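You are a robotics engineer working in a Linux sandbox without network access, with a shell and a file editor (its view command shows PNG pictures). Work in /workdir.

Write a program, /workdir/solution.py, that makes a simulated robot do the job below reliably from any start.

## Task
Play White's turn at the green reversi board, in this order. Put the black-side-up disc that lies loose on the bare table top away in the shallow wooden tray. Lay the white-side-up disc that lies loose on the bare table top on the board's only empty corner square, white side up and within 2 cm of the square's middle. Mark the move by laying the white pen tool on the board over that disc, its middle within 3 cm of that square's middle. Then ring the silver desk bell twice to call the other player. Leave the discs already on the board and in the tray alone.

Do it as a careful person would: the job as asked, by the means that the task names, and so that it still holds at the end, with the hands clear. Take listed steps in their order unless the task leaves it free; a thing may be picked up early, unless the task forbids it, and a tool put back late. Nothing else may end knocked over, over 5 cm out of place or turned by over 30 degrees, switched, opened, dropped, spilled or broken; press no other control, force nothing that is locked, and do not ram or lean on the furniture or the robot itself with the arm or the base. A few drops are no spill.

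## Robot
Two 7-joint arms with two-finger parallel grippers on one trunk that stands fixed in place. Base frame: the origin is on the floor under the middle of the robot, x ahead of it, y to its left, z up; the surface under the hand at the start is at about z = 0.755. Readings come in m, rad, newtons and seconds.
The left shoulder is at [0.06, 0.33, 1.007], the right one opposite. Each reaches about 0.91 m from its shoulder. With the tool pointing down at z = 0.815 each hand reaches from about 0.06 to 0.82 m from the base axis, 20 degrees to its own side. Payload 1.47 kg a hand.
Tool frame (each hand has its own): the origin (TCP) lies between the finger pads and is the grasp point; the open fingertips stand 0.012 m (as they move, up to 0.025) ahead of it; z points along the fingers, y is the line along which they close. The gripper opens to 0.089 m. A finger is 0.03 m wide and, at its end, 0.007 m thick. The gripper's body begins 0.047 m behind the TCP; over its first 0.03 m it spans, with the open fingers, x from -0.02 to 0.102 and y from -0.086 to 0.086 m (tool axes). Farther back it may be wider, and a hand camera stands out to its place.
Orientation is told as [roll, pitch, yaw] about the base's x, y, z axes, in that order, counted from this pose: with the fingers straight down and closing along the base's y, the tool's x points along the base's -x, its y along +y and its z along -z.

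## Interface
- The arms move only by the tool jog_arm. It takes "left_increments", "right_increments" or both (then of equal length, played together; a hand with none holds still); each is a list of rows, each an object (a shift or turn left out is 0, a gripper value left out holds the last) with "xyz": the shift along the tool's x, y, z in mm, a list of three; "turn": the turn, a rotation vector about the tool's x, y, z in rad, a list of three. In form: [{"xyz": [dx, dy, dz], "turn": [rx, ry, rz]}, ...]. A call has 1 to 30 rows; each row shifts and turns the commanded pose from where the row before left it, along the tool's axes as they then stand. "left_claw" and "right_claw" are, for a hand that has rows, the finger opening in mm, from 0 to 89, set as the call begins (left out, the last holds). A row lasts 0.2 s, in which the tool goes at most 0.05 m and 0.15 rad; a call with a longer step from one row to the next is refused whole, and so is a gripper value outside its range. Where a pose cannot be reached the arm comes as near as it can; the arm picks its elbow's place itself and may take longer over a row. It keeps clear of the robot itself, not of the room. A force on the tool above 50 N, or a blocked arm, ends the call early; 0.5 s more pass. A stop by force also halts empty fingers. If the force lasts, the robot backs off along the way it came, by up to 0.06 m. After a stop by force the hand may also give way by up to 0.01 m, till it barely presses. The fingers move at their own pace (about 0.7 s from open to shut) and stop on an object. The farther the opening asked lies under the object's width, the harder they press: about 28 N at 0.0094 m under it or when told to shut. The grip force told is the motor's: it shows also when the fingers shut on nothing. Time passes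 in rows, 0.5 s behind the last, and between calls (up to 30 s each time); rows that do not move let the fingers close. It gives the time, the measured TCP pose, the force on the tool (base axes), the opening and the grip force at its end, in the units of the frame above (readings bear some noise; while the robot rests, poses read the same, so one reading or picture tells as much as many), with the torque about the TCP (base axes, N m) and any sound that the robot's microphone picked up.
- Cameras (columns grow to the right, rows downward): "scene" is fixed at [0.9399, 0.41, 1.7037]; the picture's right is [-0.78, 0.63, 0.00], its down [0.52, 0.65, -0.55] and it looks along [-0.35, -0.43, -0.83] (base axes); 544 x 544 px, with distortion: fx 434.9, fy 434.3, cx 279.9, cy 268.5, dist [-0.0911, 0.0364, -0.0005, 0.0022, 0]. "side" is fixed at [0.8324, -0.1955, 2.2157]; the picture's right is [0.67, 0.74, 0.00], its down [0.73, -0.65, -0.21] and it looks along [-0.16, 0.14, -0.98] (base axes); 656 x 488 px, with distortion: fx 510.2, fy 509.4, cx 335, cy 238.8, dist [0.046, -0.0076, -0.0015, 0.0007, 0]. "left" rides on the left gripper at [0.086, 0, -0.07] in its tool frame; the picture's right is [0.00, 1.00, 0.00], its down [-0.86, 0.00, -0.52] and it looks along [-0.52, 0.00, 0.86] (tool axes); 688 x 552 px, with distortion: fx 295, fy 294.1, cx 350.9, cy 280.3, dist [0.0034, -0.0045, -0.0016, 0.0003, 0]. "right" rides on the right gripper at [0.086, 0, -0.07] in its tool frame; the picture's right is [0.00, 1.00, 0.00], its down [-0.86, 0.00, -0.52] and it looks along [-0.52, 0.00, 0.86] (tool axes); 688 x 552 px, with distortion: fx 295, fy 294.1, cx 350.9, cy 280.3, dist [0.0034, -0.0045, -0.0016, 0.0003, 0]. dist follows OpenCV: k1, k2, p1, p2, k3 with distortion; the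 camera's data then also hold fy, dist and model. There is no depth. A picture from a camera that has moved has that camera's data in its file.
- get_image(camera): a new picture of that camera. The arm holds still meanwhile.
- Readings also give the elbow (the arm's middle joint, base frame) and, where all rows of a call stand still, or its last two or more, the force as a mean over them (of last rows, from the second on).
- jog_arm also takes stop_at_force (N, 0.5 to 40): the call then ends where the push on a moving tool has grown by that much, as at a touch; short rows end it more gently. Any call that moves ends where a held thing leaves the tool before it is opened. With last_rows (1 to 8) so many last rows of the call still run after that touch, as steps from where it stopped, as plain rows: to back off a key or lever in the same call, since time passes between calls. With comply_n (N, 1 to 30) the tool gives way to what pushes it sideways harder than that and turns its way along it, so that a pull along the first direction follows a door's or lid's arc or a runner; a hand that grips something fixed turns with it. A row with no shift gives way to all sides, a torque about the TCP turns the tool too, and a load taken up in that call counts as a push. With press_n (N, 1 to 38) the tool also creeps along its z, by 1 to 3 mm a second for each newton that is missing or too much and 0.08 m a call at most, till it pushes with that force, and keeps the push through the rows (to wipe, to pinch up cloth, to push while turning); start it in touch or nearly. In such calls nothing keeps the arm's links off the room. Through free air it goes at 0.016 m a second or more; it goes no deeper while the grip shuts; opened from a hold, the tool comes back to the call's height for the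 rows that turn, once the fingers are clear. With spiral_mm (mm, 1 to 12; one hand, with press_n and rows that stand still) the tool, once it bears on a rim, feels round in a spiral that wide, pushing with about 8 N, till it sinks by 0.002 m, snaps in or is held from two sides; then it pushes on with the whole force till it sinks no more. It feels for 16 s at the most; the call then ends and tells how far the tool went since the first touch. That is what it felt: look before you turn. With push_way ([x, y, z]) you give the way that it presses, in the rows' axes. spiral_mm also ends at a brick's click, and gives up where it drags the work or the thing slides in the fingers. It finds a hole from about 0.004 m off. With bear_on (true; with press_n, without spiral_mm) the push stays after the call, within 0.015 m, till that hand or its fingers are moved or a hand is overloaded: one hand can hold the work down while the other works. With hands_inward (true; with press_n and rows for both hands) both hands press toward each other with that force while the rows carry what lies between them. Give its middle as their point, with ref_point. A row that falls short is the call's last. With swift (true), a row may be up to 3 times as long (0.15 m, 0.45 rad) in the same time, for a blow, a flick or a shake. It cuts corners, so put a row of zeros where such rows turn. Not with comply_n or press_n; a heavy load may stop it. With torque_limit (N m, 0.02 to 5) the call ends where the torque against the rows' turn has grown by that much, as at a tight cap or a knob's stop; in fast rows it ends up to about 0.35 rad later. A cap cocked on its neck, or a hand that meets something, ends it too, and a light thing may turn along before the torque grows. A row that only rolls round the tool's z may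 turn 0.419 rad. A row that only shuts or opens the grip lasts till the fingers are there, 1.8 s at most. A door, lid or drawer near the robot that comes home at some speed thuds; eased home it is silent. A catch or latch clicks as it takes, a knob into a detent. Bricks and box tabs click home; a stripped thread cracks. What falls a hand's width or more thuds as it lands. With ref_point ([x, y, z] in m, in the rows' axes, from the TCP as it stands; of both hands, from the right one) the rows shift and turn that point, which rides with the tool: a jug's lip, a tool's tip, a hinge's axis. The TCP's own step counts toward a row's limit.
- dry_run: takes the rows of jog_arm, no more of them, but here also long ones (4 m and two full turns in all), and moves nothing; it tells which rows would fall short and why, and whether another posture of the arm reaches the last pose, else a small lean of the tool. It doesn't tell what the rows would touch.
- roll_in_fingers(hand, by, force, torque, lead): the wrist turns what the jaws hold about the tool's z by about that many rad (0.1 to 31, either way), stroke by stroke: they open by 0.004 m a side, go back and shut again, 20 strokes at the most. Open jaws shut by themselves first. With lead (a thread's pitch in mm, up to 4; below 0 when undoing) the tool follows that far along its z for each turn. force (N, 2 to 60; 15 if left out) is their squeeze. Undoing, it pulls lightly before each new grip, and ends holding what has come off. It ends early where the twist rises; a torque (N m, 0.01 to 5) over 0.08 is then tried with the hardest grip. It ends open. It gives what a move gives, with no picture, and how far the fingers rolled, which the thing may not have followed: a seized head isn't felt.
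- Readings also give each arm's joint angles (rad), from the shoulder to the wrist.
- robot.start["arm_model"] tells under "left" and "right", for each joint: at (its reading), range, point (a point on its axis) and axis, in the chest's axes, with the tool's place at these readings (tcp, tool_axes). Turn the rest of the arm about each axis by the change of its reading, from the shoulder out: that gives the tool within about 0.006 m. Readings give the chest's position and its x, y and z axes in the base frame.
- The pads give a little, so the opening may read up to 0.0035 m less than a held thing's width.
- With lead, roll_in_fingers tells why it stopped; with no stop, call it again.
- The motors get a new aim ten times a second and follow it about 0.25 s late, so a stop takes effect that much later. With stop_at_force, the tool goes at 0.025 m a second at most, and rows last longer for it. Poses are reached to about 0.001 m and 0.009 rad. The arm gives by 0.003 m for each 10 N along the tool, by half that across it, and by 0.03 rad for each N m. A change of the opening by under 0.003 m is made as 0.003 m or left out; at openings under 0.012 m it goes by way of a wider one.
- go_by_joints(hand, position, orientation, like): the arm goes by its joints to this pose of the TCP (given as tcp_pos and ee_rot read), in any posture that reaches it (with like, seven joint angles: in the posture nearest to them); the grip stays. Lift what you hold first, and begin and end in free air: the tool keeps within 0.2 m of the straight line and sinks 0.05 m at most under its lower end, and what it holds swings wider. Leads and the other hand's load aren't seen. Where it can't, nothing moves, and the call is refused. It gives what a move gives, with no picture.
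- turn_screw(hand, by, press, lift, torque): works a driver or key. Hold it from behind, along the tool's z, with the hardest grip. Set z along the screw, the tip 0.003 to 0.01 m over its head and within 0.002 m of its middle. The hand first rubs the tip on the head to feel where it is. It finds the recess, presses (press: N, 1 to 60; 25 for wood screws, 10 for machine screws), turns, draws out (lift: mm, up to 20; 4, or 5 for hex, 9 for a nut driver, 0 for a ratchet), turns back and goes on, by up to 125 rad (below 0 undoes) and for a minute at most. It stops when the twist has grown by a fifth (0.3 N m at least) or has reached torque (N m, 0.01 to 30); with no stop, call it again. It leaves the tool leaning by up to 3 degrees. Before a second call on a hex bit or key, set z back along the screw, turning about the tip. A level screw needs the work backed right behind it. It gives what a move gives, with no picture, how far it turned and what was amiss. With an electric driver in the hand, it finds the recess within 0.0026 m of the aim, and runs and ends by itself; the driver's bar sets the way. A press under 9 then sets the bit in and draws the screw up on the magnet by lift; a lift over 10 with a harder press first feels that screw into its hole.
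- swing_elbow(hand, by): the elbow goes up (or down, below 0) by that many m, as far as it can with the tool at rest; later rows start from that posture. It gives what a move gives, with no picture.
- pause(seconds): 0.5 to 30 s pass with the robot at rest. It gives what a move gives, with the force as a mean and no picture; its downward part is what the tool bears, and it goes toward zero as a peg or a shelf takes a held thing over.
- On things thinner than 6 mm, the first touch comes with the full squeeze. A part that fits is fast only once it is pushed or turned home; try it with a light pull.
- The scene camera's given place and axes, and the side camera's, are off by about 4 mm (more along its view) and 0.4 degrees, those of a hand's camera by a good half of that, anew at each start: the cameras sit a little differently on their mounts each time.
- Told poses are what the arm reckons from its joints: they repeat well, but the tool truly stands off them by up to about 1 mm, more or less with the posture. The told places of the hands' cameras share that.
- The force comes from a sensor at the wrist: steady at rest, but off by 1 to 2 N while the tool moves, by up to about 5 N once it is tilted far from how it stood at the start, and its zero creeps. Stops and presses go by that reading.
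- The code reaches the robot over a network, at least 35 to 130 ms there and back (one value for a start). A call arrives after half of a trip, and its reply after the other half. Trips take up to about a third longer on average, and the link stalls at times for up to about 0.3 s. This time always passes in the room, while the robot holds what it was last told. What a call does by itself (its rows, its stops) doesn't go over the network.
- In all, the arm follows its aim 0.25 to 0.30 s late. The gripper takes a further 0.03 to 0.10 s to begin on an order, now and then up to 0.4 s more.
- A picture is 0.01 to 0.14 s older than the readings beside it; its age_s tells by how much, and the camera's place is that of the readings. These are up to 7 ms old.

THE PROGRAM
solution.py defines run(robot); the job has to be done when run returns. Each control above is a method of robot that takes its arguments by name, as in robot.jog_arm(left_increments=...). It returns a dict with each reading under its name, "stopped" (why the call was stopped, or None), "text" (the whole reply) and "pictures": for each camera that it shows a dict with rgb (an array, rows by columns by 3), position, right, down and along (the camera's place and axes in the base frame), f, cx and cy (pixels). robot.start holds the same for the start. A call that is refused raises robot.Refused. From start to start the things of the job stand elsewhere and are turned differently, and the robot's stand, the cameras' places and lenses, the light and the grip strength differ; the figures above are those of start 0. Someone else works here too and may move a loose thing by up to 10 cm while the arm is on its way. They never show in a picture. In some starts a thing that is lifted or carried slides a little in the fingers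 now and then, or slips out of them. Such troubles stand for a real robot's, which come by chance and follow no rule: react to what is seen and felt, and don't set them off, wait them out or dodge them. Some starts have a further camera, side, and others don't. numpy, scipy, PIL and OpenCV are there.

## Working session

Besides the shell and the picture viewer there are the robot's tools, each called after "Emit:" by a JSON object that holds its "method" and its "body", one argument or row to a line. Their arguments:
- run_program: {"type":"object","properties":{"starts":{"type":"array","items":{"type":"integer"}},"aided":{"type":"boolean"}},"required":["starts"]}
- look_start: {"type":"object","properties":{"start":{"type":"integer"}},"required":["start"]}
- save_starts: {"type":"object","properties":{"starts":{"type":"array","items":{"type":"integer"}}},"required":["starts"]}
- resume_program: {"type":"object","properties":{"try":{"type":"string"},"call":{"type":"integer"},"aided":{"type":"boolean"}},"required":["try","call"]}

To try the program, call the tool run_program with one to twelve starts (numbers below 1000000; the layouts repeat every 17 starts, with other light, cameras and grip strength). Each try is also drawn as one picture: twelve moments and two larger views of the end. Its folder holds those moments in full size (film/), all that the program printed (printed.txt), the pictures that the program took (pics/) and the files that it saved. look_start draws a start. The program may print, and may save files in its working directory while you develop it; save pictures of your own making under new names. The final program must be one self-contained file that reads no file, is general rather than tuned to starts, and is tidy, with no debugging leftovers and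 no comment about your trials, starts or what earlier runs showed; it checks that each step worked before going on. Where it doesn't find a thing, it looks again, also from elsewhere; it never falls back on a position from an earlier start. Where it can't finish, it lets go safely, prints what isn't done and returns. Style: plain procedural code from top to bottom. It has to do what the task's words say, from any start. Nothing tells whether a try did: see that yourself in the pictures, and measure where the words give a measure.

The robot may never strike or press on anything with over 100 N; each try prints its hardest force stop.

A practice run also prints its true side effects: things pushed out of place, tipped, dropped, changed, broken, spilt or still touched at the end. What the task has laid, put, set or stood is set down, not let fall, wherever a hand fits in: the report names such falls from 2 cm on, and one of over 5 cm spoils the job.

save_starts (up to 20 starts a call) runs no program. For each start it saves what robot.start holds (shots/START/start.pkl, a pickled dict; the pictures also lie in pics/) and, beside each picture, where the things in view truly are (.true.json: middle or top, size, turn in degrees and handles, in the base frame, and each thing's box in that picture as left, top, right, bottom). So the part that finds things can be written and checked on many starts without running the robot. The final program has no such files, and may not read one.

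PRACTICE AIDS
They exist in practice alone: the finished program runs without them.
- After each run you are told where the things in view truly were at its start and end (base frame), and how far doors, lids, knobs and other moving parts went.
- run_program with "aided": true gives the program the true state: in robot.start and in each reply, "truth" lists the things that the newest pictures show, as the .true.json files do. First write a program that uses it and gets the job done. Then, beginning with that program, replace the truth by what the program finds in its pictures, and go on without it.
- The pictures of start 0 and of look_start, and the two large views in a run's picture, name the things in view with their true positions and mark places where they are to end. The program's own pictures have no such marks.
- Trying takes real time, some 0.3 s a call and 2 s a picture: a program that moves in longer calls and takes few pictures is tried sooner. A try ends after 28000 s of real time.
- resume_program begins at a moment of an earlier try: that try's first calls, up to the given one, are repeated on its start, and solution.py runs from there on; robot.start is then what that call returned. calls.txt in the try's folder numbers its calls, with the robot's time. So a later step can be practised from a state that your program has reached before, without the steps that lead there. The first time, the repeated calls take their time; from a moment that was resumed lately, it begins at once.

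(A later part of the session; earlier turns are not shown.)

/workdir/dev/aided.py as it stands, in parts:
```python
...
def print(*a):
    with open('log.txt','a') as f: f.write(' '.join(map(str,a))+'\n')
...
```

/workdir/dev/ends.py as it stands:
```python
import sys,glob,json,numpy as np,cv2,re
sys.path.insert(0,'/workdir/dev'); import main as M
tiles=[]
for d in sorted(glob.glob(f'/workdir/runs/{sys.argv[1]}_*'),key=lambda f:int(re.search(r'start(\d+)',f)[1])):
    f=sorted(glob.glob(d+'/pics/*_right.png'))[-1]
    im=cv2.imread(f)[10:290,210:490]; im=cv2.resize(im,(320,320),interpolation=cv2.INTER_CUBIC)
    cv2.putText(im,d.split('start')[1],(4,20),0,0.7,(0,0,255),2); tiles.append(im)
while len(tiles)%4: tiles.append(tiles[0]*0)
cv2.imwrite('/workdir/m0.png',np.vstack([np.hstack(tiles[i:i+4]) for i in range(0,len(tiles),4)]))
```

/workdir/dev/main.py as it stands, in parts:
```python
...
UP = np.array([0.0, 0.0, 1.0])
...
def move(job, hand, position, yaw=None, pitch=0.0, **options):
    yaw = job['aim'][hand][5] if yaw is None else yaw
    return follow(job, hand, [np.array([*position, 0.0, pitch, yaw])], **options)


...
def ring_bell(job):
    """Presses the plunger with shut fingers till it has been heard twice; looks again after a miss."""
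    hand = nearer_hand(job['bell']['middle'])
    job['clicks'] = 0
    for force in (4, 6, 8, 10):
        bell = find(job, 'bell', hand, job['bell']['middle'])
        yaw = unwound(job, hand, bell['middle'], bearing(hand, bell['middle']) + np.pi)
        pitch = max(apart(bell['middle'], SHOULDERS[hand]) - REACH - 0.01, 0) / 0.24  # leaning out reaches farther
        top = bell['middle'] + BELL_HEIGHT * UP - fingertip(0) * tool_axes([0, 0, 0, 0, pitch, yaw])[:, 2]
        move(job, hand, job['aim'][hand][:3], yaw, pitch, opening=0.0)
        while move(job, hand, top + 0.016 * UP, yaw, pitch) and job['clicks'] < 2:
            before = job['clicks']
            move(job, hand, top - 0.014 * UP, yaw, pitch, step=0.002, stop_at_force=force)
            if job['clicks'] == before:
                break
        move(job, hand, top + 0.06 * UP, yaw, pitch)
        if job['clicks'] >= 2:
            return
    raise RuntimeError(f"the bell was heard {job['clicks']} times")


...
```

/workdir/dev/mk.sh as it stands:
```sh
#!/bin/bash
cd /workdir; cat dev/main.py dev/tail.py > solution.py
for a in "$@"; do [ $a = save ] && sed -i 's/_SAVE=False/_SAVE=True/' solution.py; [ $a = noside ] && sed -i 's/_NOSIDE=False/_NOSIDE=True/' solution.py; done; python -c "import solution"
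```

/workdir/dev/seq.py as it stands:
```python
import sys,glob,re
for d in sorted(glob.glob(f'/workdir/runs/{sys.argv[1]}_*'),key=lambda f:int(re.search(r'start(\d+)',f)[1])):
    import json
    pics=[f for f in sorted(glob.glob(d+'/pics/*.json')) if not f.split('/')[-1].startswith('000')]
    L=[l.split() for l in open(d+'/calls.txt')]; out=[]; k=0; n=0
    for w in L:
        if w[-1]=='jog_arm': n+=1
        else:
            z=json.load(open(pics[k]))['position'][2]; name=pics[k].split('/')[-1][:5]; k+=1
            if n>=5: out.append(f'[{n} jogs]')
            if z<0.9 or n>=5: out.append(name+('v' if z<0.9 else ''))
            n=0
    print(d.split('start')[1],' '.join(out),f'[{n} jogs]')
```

```bash
cd /workdir && python dev/ends.py 044; python dev/seq.py 044; md5sum solution.py runs/044_start1048/solution.py runs/041_start1025/solution.py
```

```text
1037 051_lv 053_lv [8 jogs] 064_l 090_rv 092_rv [8 jogs] 103_r 115_rv 117_rv [9 jogs] 129_r [9 jogs]
1038 039_lv 042_lv [8 jogs] 053_l 076_rv 078_rv [8 jogs] 089_r 101_rv 103_rv [9 jogs] 115_r [9 jogs]
1039 041_lv 043_lv [8 jogs] 055_l 079_rv 081_rv [8 jogs] 092_r 104_rv 114_rv 116_rv [9 jogs] 128_r [9 jogs]
1040 050_lv 053_lv [8 jogs] 064_l 092_rv 094_rv [8 jogs] 105_r 117_rv 119_rv [9 jogs] 131_r [9 jogs]
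1041 051_lv 053_lv [8 jogs] 064_l 097_rv 107_rv 110_rv [8 jogs] 121_r 132_rv 134_rv [9 jogs] 146_r [9 jogs]
1042 050_lv 052_lv [6 jogs] 060_l 067_lv 070_lv [8 jogs] 081_l 109_rv 111_rv [8 jogs] 122_r 133_rv 136_rv [9 jogs] 147_r [9 jogs]
1043 043_lv 045_lv [8 jogs] 057_l 083_rv 085_rv [8 jogs] 096_r 107_rv 110_rv [9 jogs] 121_r [7 jogs] 138_l [7 jogs]
1044 039_lv 041_lv [8 jogs] 052_l 078_rv 080_rv [8 jogs] 091_r 104_rv 106_rv [9 jogs] 118_r [9 jogs]
1045 053_lv 056_lv [8 jogs] 067_l 091_rv 093_rv [8 jogs] 104_r 115_rv 125_rv 127_rv [7 jogs] 137_r 143_rv 146_rv [9 jogs] 157_r [9 jogs]
1046 047_lv 050_lv [8 jogs] 061_l 089_rv 092_rv [8 jogs] 103_r 115_rv 117_rv [9 jogs] 130_r [9 jogs]
1047 047_lv 057_lv 060_lv [8 jogs] 071_l 097_rv 099_rv [8 jogs] 110_r 121_rv 124_rv [9 jogs] 135_r [9 jogs]
1048 042_lv 044_lv [8 jogs] 055_l 083_rv 085_rv [8 jogs] 096_r 108_rv 110_rv [9 jogs] 122_r [9 jogs]
9f3f2c15b3da7398ce4833680f0d9b30  solution.py
9f3f2c15b3da7398ce4833680f0d9b30  runs/044_start1048/solution.py
9f3f2c15b3da7398ce4833680f0d9b30  runs/041_start1025/solution.py
```

View /workdir/m0.png

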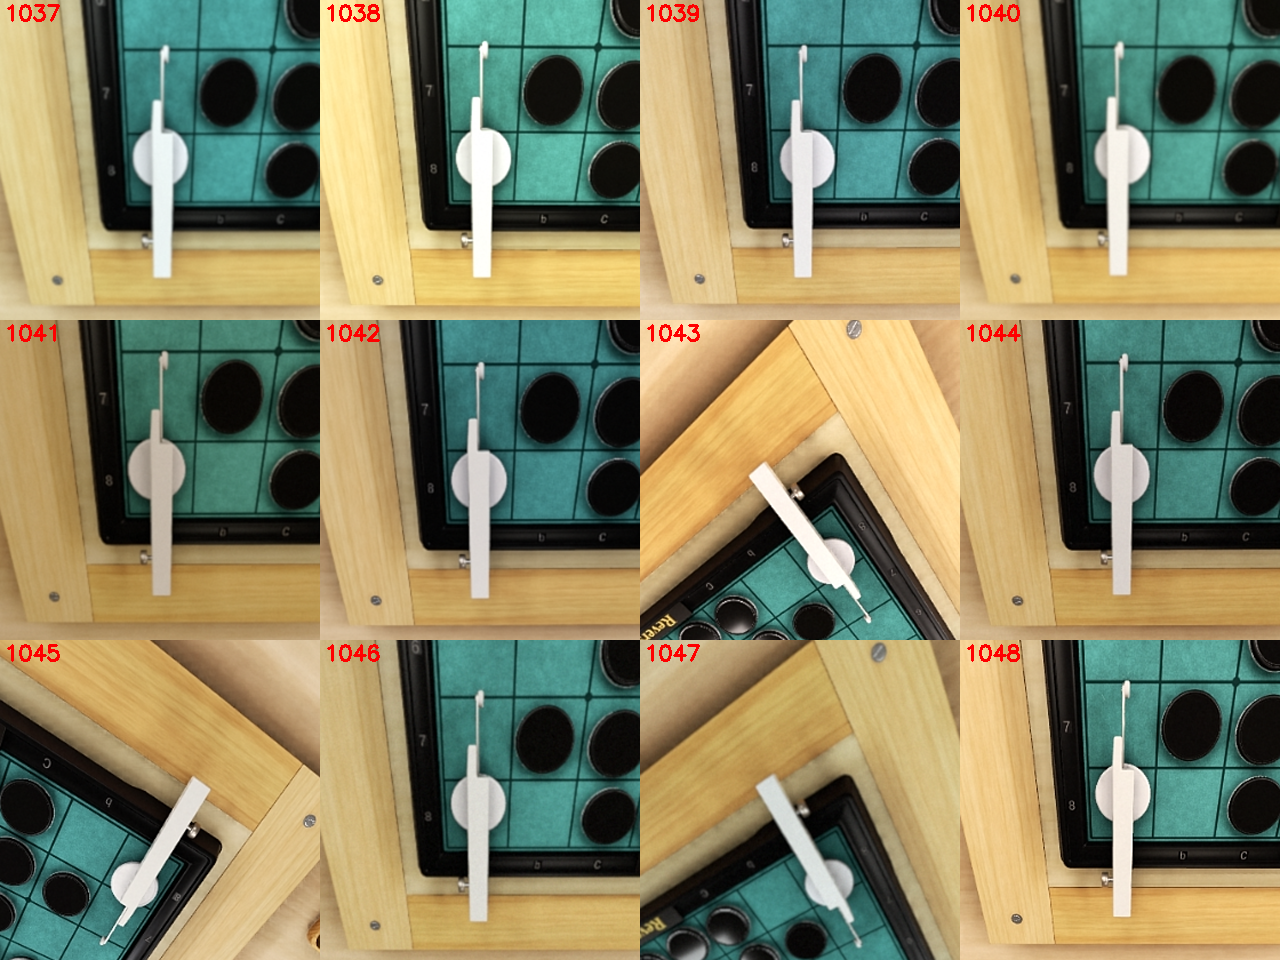

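```bash
cd /workdir && tail -19 runs/044_start1043/calls.txt | tr '\n' ';'; python - <<'E'
import cv2,numpy as np
fs=['044_start1042/pics/052_left','044_start1042/pics/060_left','044_start1042/pics/081_left','044_start1045/pics/127_right','044_start1045/pics/137_right','044_start1045/pics/157_right']
ims=[cv2.resize(cv2.imread(f'runs/{f}.png'),(459,368)) for f in fs]
cv2.imwrite('m1.png',np.vstack([np.hstack(ims[i:i+3]) for i in range(0,len(ims),3)]))
E
```

```text
105 163.9 s jog_arm;106 164.0 s get_image;107 165.4 s jog_arm;108 167.6 s jog_arm;109 170.9 s jog_arm;110 171.7 s jog_arm;111 173.5 s jog_arm;112 174.5 s jog_arm;113 175.7 s jog_arm;114 175.8 s get_image;115 176.7 s jog_arm;116 176.8 s get_image;117 178.0 s jog_arm;118 179.6 s jog_arm;119 183.3 s jog_arm;120 184.9 s jog_arm;121 186.1 s jog_arm;122 188.1 s jog_arm;123 192.4 s jog_arm;
```

View /workdir/m1.png

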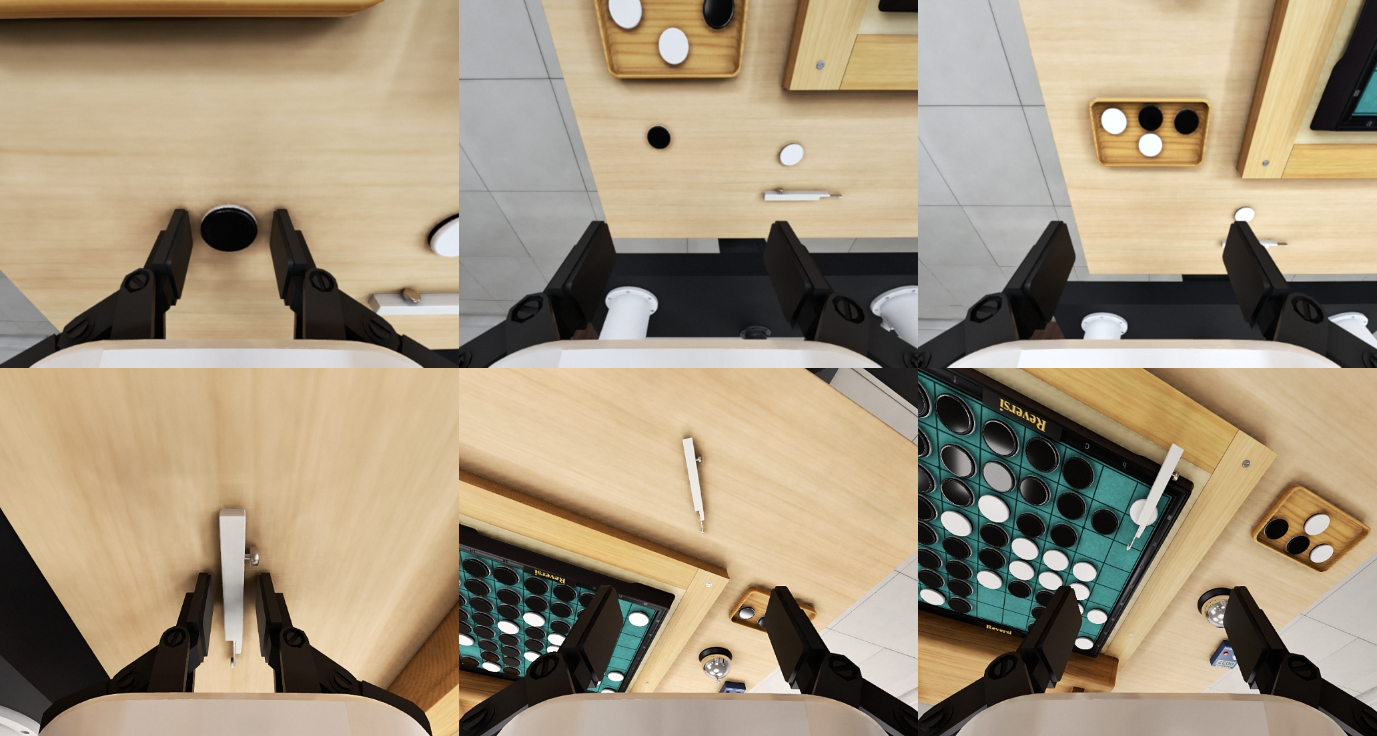

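```bash
cd /workdir && cat > solution.py <<'E'
def run(robot):
    s = robot.start
    print(s.get('stopped'), s.get('heard'), s['left_tcp_pos'], s['left_ee_rot'], s['left_ft_force'], s['left_joint angles'])
    print(s['text'][:200])
    s = robot.pause(seconds=1)
    print(s.get('stopped'), s.get('heard'), s['left_tcp_pos'], s['left_ee_rot'], s['left_ft_force'], s['left_joint angles'])
E
```

```text
(no output)
```

Emit:
{"method": "resume_program", "body": {
  "try": "041_start1029",
  "call": 119
}}

```text
start 1029: the program ran to its end; ended at 161 s after 1 calls; force stops 0; side effects: none; picture: runs/045_start1029/film.png
truly, at the start (base frame, m): reversi disc middle [0.328, 0.127, 0.728], turned 163.0 degrees; disc tray top [0.545, 0.15, 0.729], turned -90.0 degrees; reversi disc middle [0.406, 0.021, 0.728], turned 176.0 degrees; board square a eight top [0.603, -0.103, 0.778], turned -90.0 degrees; pen tool middle [0.257, -0.073, 0.73], turned -90.0 degrees; reversi board middle [0.75, -0.25, 0.769], turned -90.0 degrees; bell plunger middle [0.74, 0.12, 0.783], slid to -0.0 (shut 0.0, open 0.005); reversi disc middle [0.602, -0.189, 0.781], turned 78.0 degrees; reversi disc middle [0.601, -0.228, 0.781], turned -171.0 degrees; reversi disc middle [0.645, -0.143, 0.781], turned 179.0 degrees; reversi disc middle [0.643, -0.187, 0.781], turned -70.0 degrees; reversi disc middle [0.604, -0.271, 0.781], turned -60.0 degrees; reversi disc middle [0.644, -0.23, 0.781], turned 41.0 degrees; reversi disc middle [0.601, -0.313, 0.781], turned -23.0 degrees; reversi disc middle [0.645, -0.269, 0.781], turned 115.0 degrees; reversi disc middle [0.687, -0.186, 0.781], turned 142.0 degrees
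truly, at the end (base frame, m): reversi disc middle [0.569, 0.151, 0.733], turned 163.0 degrees; disc tray top [0.545, 0.15, 0.729], turned -90.0 degrees; reversi disc middle [0.609, -0.103, 0.781], turned 175.0 degrees; board square a eight top [0.603, -0.103, 0.778], turned -90.0 degrees; pen tool middle [0.598, -0.1, 0.79], turned 0.0 degrees; reversi board middle [0.75, -0.25, 0.769], turned -90.0 degrees; bell plunger middle [0.74, 0.12, 0.783], slid to -0.0 (shut 0.0, open 0.005); desk bell middle [0.74, 0.12, 0.749], turned -90.0 degrees; zero key middle [0.85, 0.213, 0.746], slid to -0.0 (shut 0.0, open 0.002); count key middle [0.848, 0.243, 0.746], slid to -0.0 (shut 0.0, open 0.003); visitor counter middle [0.865, 0.235, 0.734], turned -78.0 degrees; reversi disc middle [0.562, 0.1, 0.733], turned 10.0 degrees; reversi disc middle [0.563, 0.2, 0.733], turned -90.0 degrees; disc tray middle [0.545, 0.15, 0.733], turned -90.0 degrees; reversi disc middle [0.529, 0.15, 0.733], turned -40.0 degrees; reversi disc middle [0.817, -0.099, 0.781], turned -16.0 degrees
truly, parts that move: bell plunger slides from 0 (shut) to 5 (open) mm: -0 at the start, -0 to 4.7 on the way, -0 at the end; zero key slides from 0 (shut) to 2 (open) mm: -0 at the start, -0 to -0 on the way, -0 at the end; count key slides from 0 (shut) to 3 (open) mm: -0 at the start, -0 to -0 on the way, -0 at the end
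None None [0.7372, 0.122, 0.8258] [-0.002, 0.089, 2.843] [0.2, 0.3, -1.3] [0.316, 0.937, -0.031, 1.068, 0.026, 1.047, -0.012]
clock: 159.5
left_tcp_pos: [0.7372, 0.122, 0.8258]
left_ee_rot: [-0.002, 0.089, 2.843]
left_ft_force: [0.2, 0.3, -1.3]
left_torque: [-0.04, 0.02, 0.0]
left_width: 0.0
left_grip_force: 20.7
left_joint 
None None [0.7382, 0.1221, 0.8277] [-0.002, 0.093, 2.843] [0.0, 0.1, 0.0] [0.316, 0.935, -0.031, 1.065, 0.026, 1.049, -0.012]
```

```bash
cd /workdir && cp dev/main_v9.py solution.py && md5sum solution.py; for f in runs/040_*/log.txt; do tail -12 $f | grep "jog left" | sed -n 2,6p | cut -c1-100; echo; done | head -24
```

```text
9f3f2c15b3da7398ce4833680f0d9b30  solution.py
 193.7    jog left 4 [0.7814, 0.1211, 0.83] [0.0, 0.283, 2.86] w 0.0 g 22.8 q7 -0.021  
 197.4    jog left 16 [0.781, 0.1206, 0.8048] [0.0, 0.281, 2.86] w 0.0 g 22.6 q7 -0.021 click stoppe
 198.4    jog left 1 [0.7804, 0.121, 0.8277] [0.0, 0.281, 2.86] w 0.0 g 22.9 q7 -0.021  
 202.3    jog left 16 [0.7809, 0.1209, 0.8045] [0.0, 0.281, 2.86] w 0.0 g 22.6 q7 -0.021 click stopp
 203.3    jog left 1 [0.7801, 0.1213, 0.8271] [0.0, 0.281, 2.86] w 0.0 g 22.9 q7 -0.021  

 193.2    jog left 4 [0.7362, 0.0714, 0.8278] [0.002, 0.155, 2.775] w 0.0 g 13.6 q7 0.038  
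 196.5    jog left 15 [0.7367, 0.071, 0.8059] [0.002, 0.157, 2.775] w 0.0 g 15.9 q7 0.04 click stopp
 197.4    jog left 1 [0.7351, 0.0709, 0.8285] [0.002, 0.157, 2.775] w 0.0 g 14.0 q7 0.04  
 200.9    jog left 15 [0.7358, 0.0708, 0.8056] [0.002, 0.157, 2.775] w 0.0 g 13.8 q7 0.042 click sto
 201.7    jog left 1 [0.7353, 0.0717, 0.8274] [0.002, 0.157, 2.777] w 0.0 g 14.5 q7 0.04  

 197.6    jog left 3 [0.7381, 0.1188, 0.8289] [0.002, 0.091, 2.841] w 0.0 g 20.1 q7 -0.007  
 201.1    jog left 16 [0.738, 0.1193, 0.8073] [0.002, 0.091, 2.841] w 0.0 g 21.8 q7 -0.007 click sto
 202.0    jog left 1 [0.7366, 0.12, 0.8258] [0.002, 0.087, 2.842] w 0.0 g 20.0 q7 -0.007  
 205.2    jog left 15 [0.7373, 0.12, 0.8069] [0.002, 0.089, 2.842] w 0.0 g 22.1 q7 -0.007 click stop
 206.1    jog left 1 [0.7364, 0.1205, 0.8266] [0.002, 0.089, 2.842] w 0.0 g 20.3 q7 -0.007  

 269.9    jog left 3 [0.7379, 0.1204, 0.8281] [-0.004, 0.093, 2.843] w 0.0 g 23.1 q7 -0.225  
 273.2    jog left 16 [0.7382, 0.1201, 0.8065] [-0.004, 0.093, 2.843] w 0.0 g 21.5 q7 -0.23 click st
 274.1    jog left 1 [0.7371, 0.1203, 0.8269] [-0.004, 0.091, 2.843] w 0.0 g 22.9 q7 -0.222  
 277.4    jog left 15 [0.7379, 0.1202, 0.8064] [-0.004, 0.093, 2.843] w 0.0 g 22.0 q7 -0.227 click s
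 278.2    jog left 1 [0.7368, 0.1203, 0.8267] [0.007, 0.093, 2.835] w 0.0 g 22.7 q7 -0.232  
```

```bash
cd /workdir && python - <<'E'
s=open('dev/main.py').read()
old='''        while move(job, hand, top + 0.016 * UP, yaw, pitch) and job['clicks'] < 2:
            before = job['clicks']
            move(job, hand, top - 0.014 * UP, yaw, pitch, step=0.002, stop_at_force=force)
            if job['clicks'] == before:
                break
'''
new='''        on_target = move(job, hand, top + 0.016 * UP, yaw, pitch, step=0.02)
        while on_target and job['clicks'] < 2:
            before = job['clicks']
            move(job, hand, top - 0.014 * UP, yaw, pitch, step=0.002, stop_at_force=force)
            move(job, hand, top + 0.016 * UP, yaw, pitch, step=0.01)
            on_target = job['clicks'] > before
'''
assert s.count(old)==1
open('dev/main.py','w').write(s.replace(old,new))
E
cp dev/main.py dev/main_v10.py; cp dev/main.py solution.py; python -c "import solution"; diff dev/main_v9.py solution.py; md5sum solution.py
```

```text
1189c1189,1190
<         while move(job, hand, top + 0.016 * UP, yaw, pitch) and job['clicks'] < 2:
---
>         on_target = move(job, hand, top + 0.016 * UP, yaw, pitch, step=0.02)
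>         while on_target and job['clicks'] < 2:
1192,1193c1193,1194
<             if job['clicks'] == before:
<                 break
---
>             move(job, hand, top + 0.016 * UP, yaw, pitch, step=0.01)
>             on_target = job['clicks'] > before
ccafa0b3af501c6605022e20e0b091ab  solution.py
```

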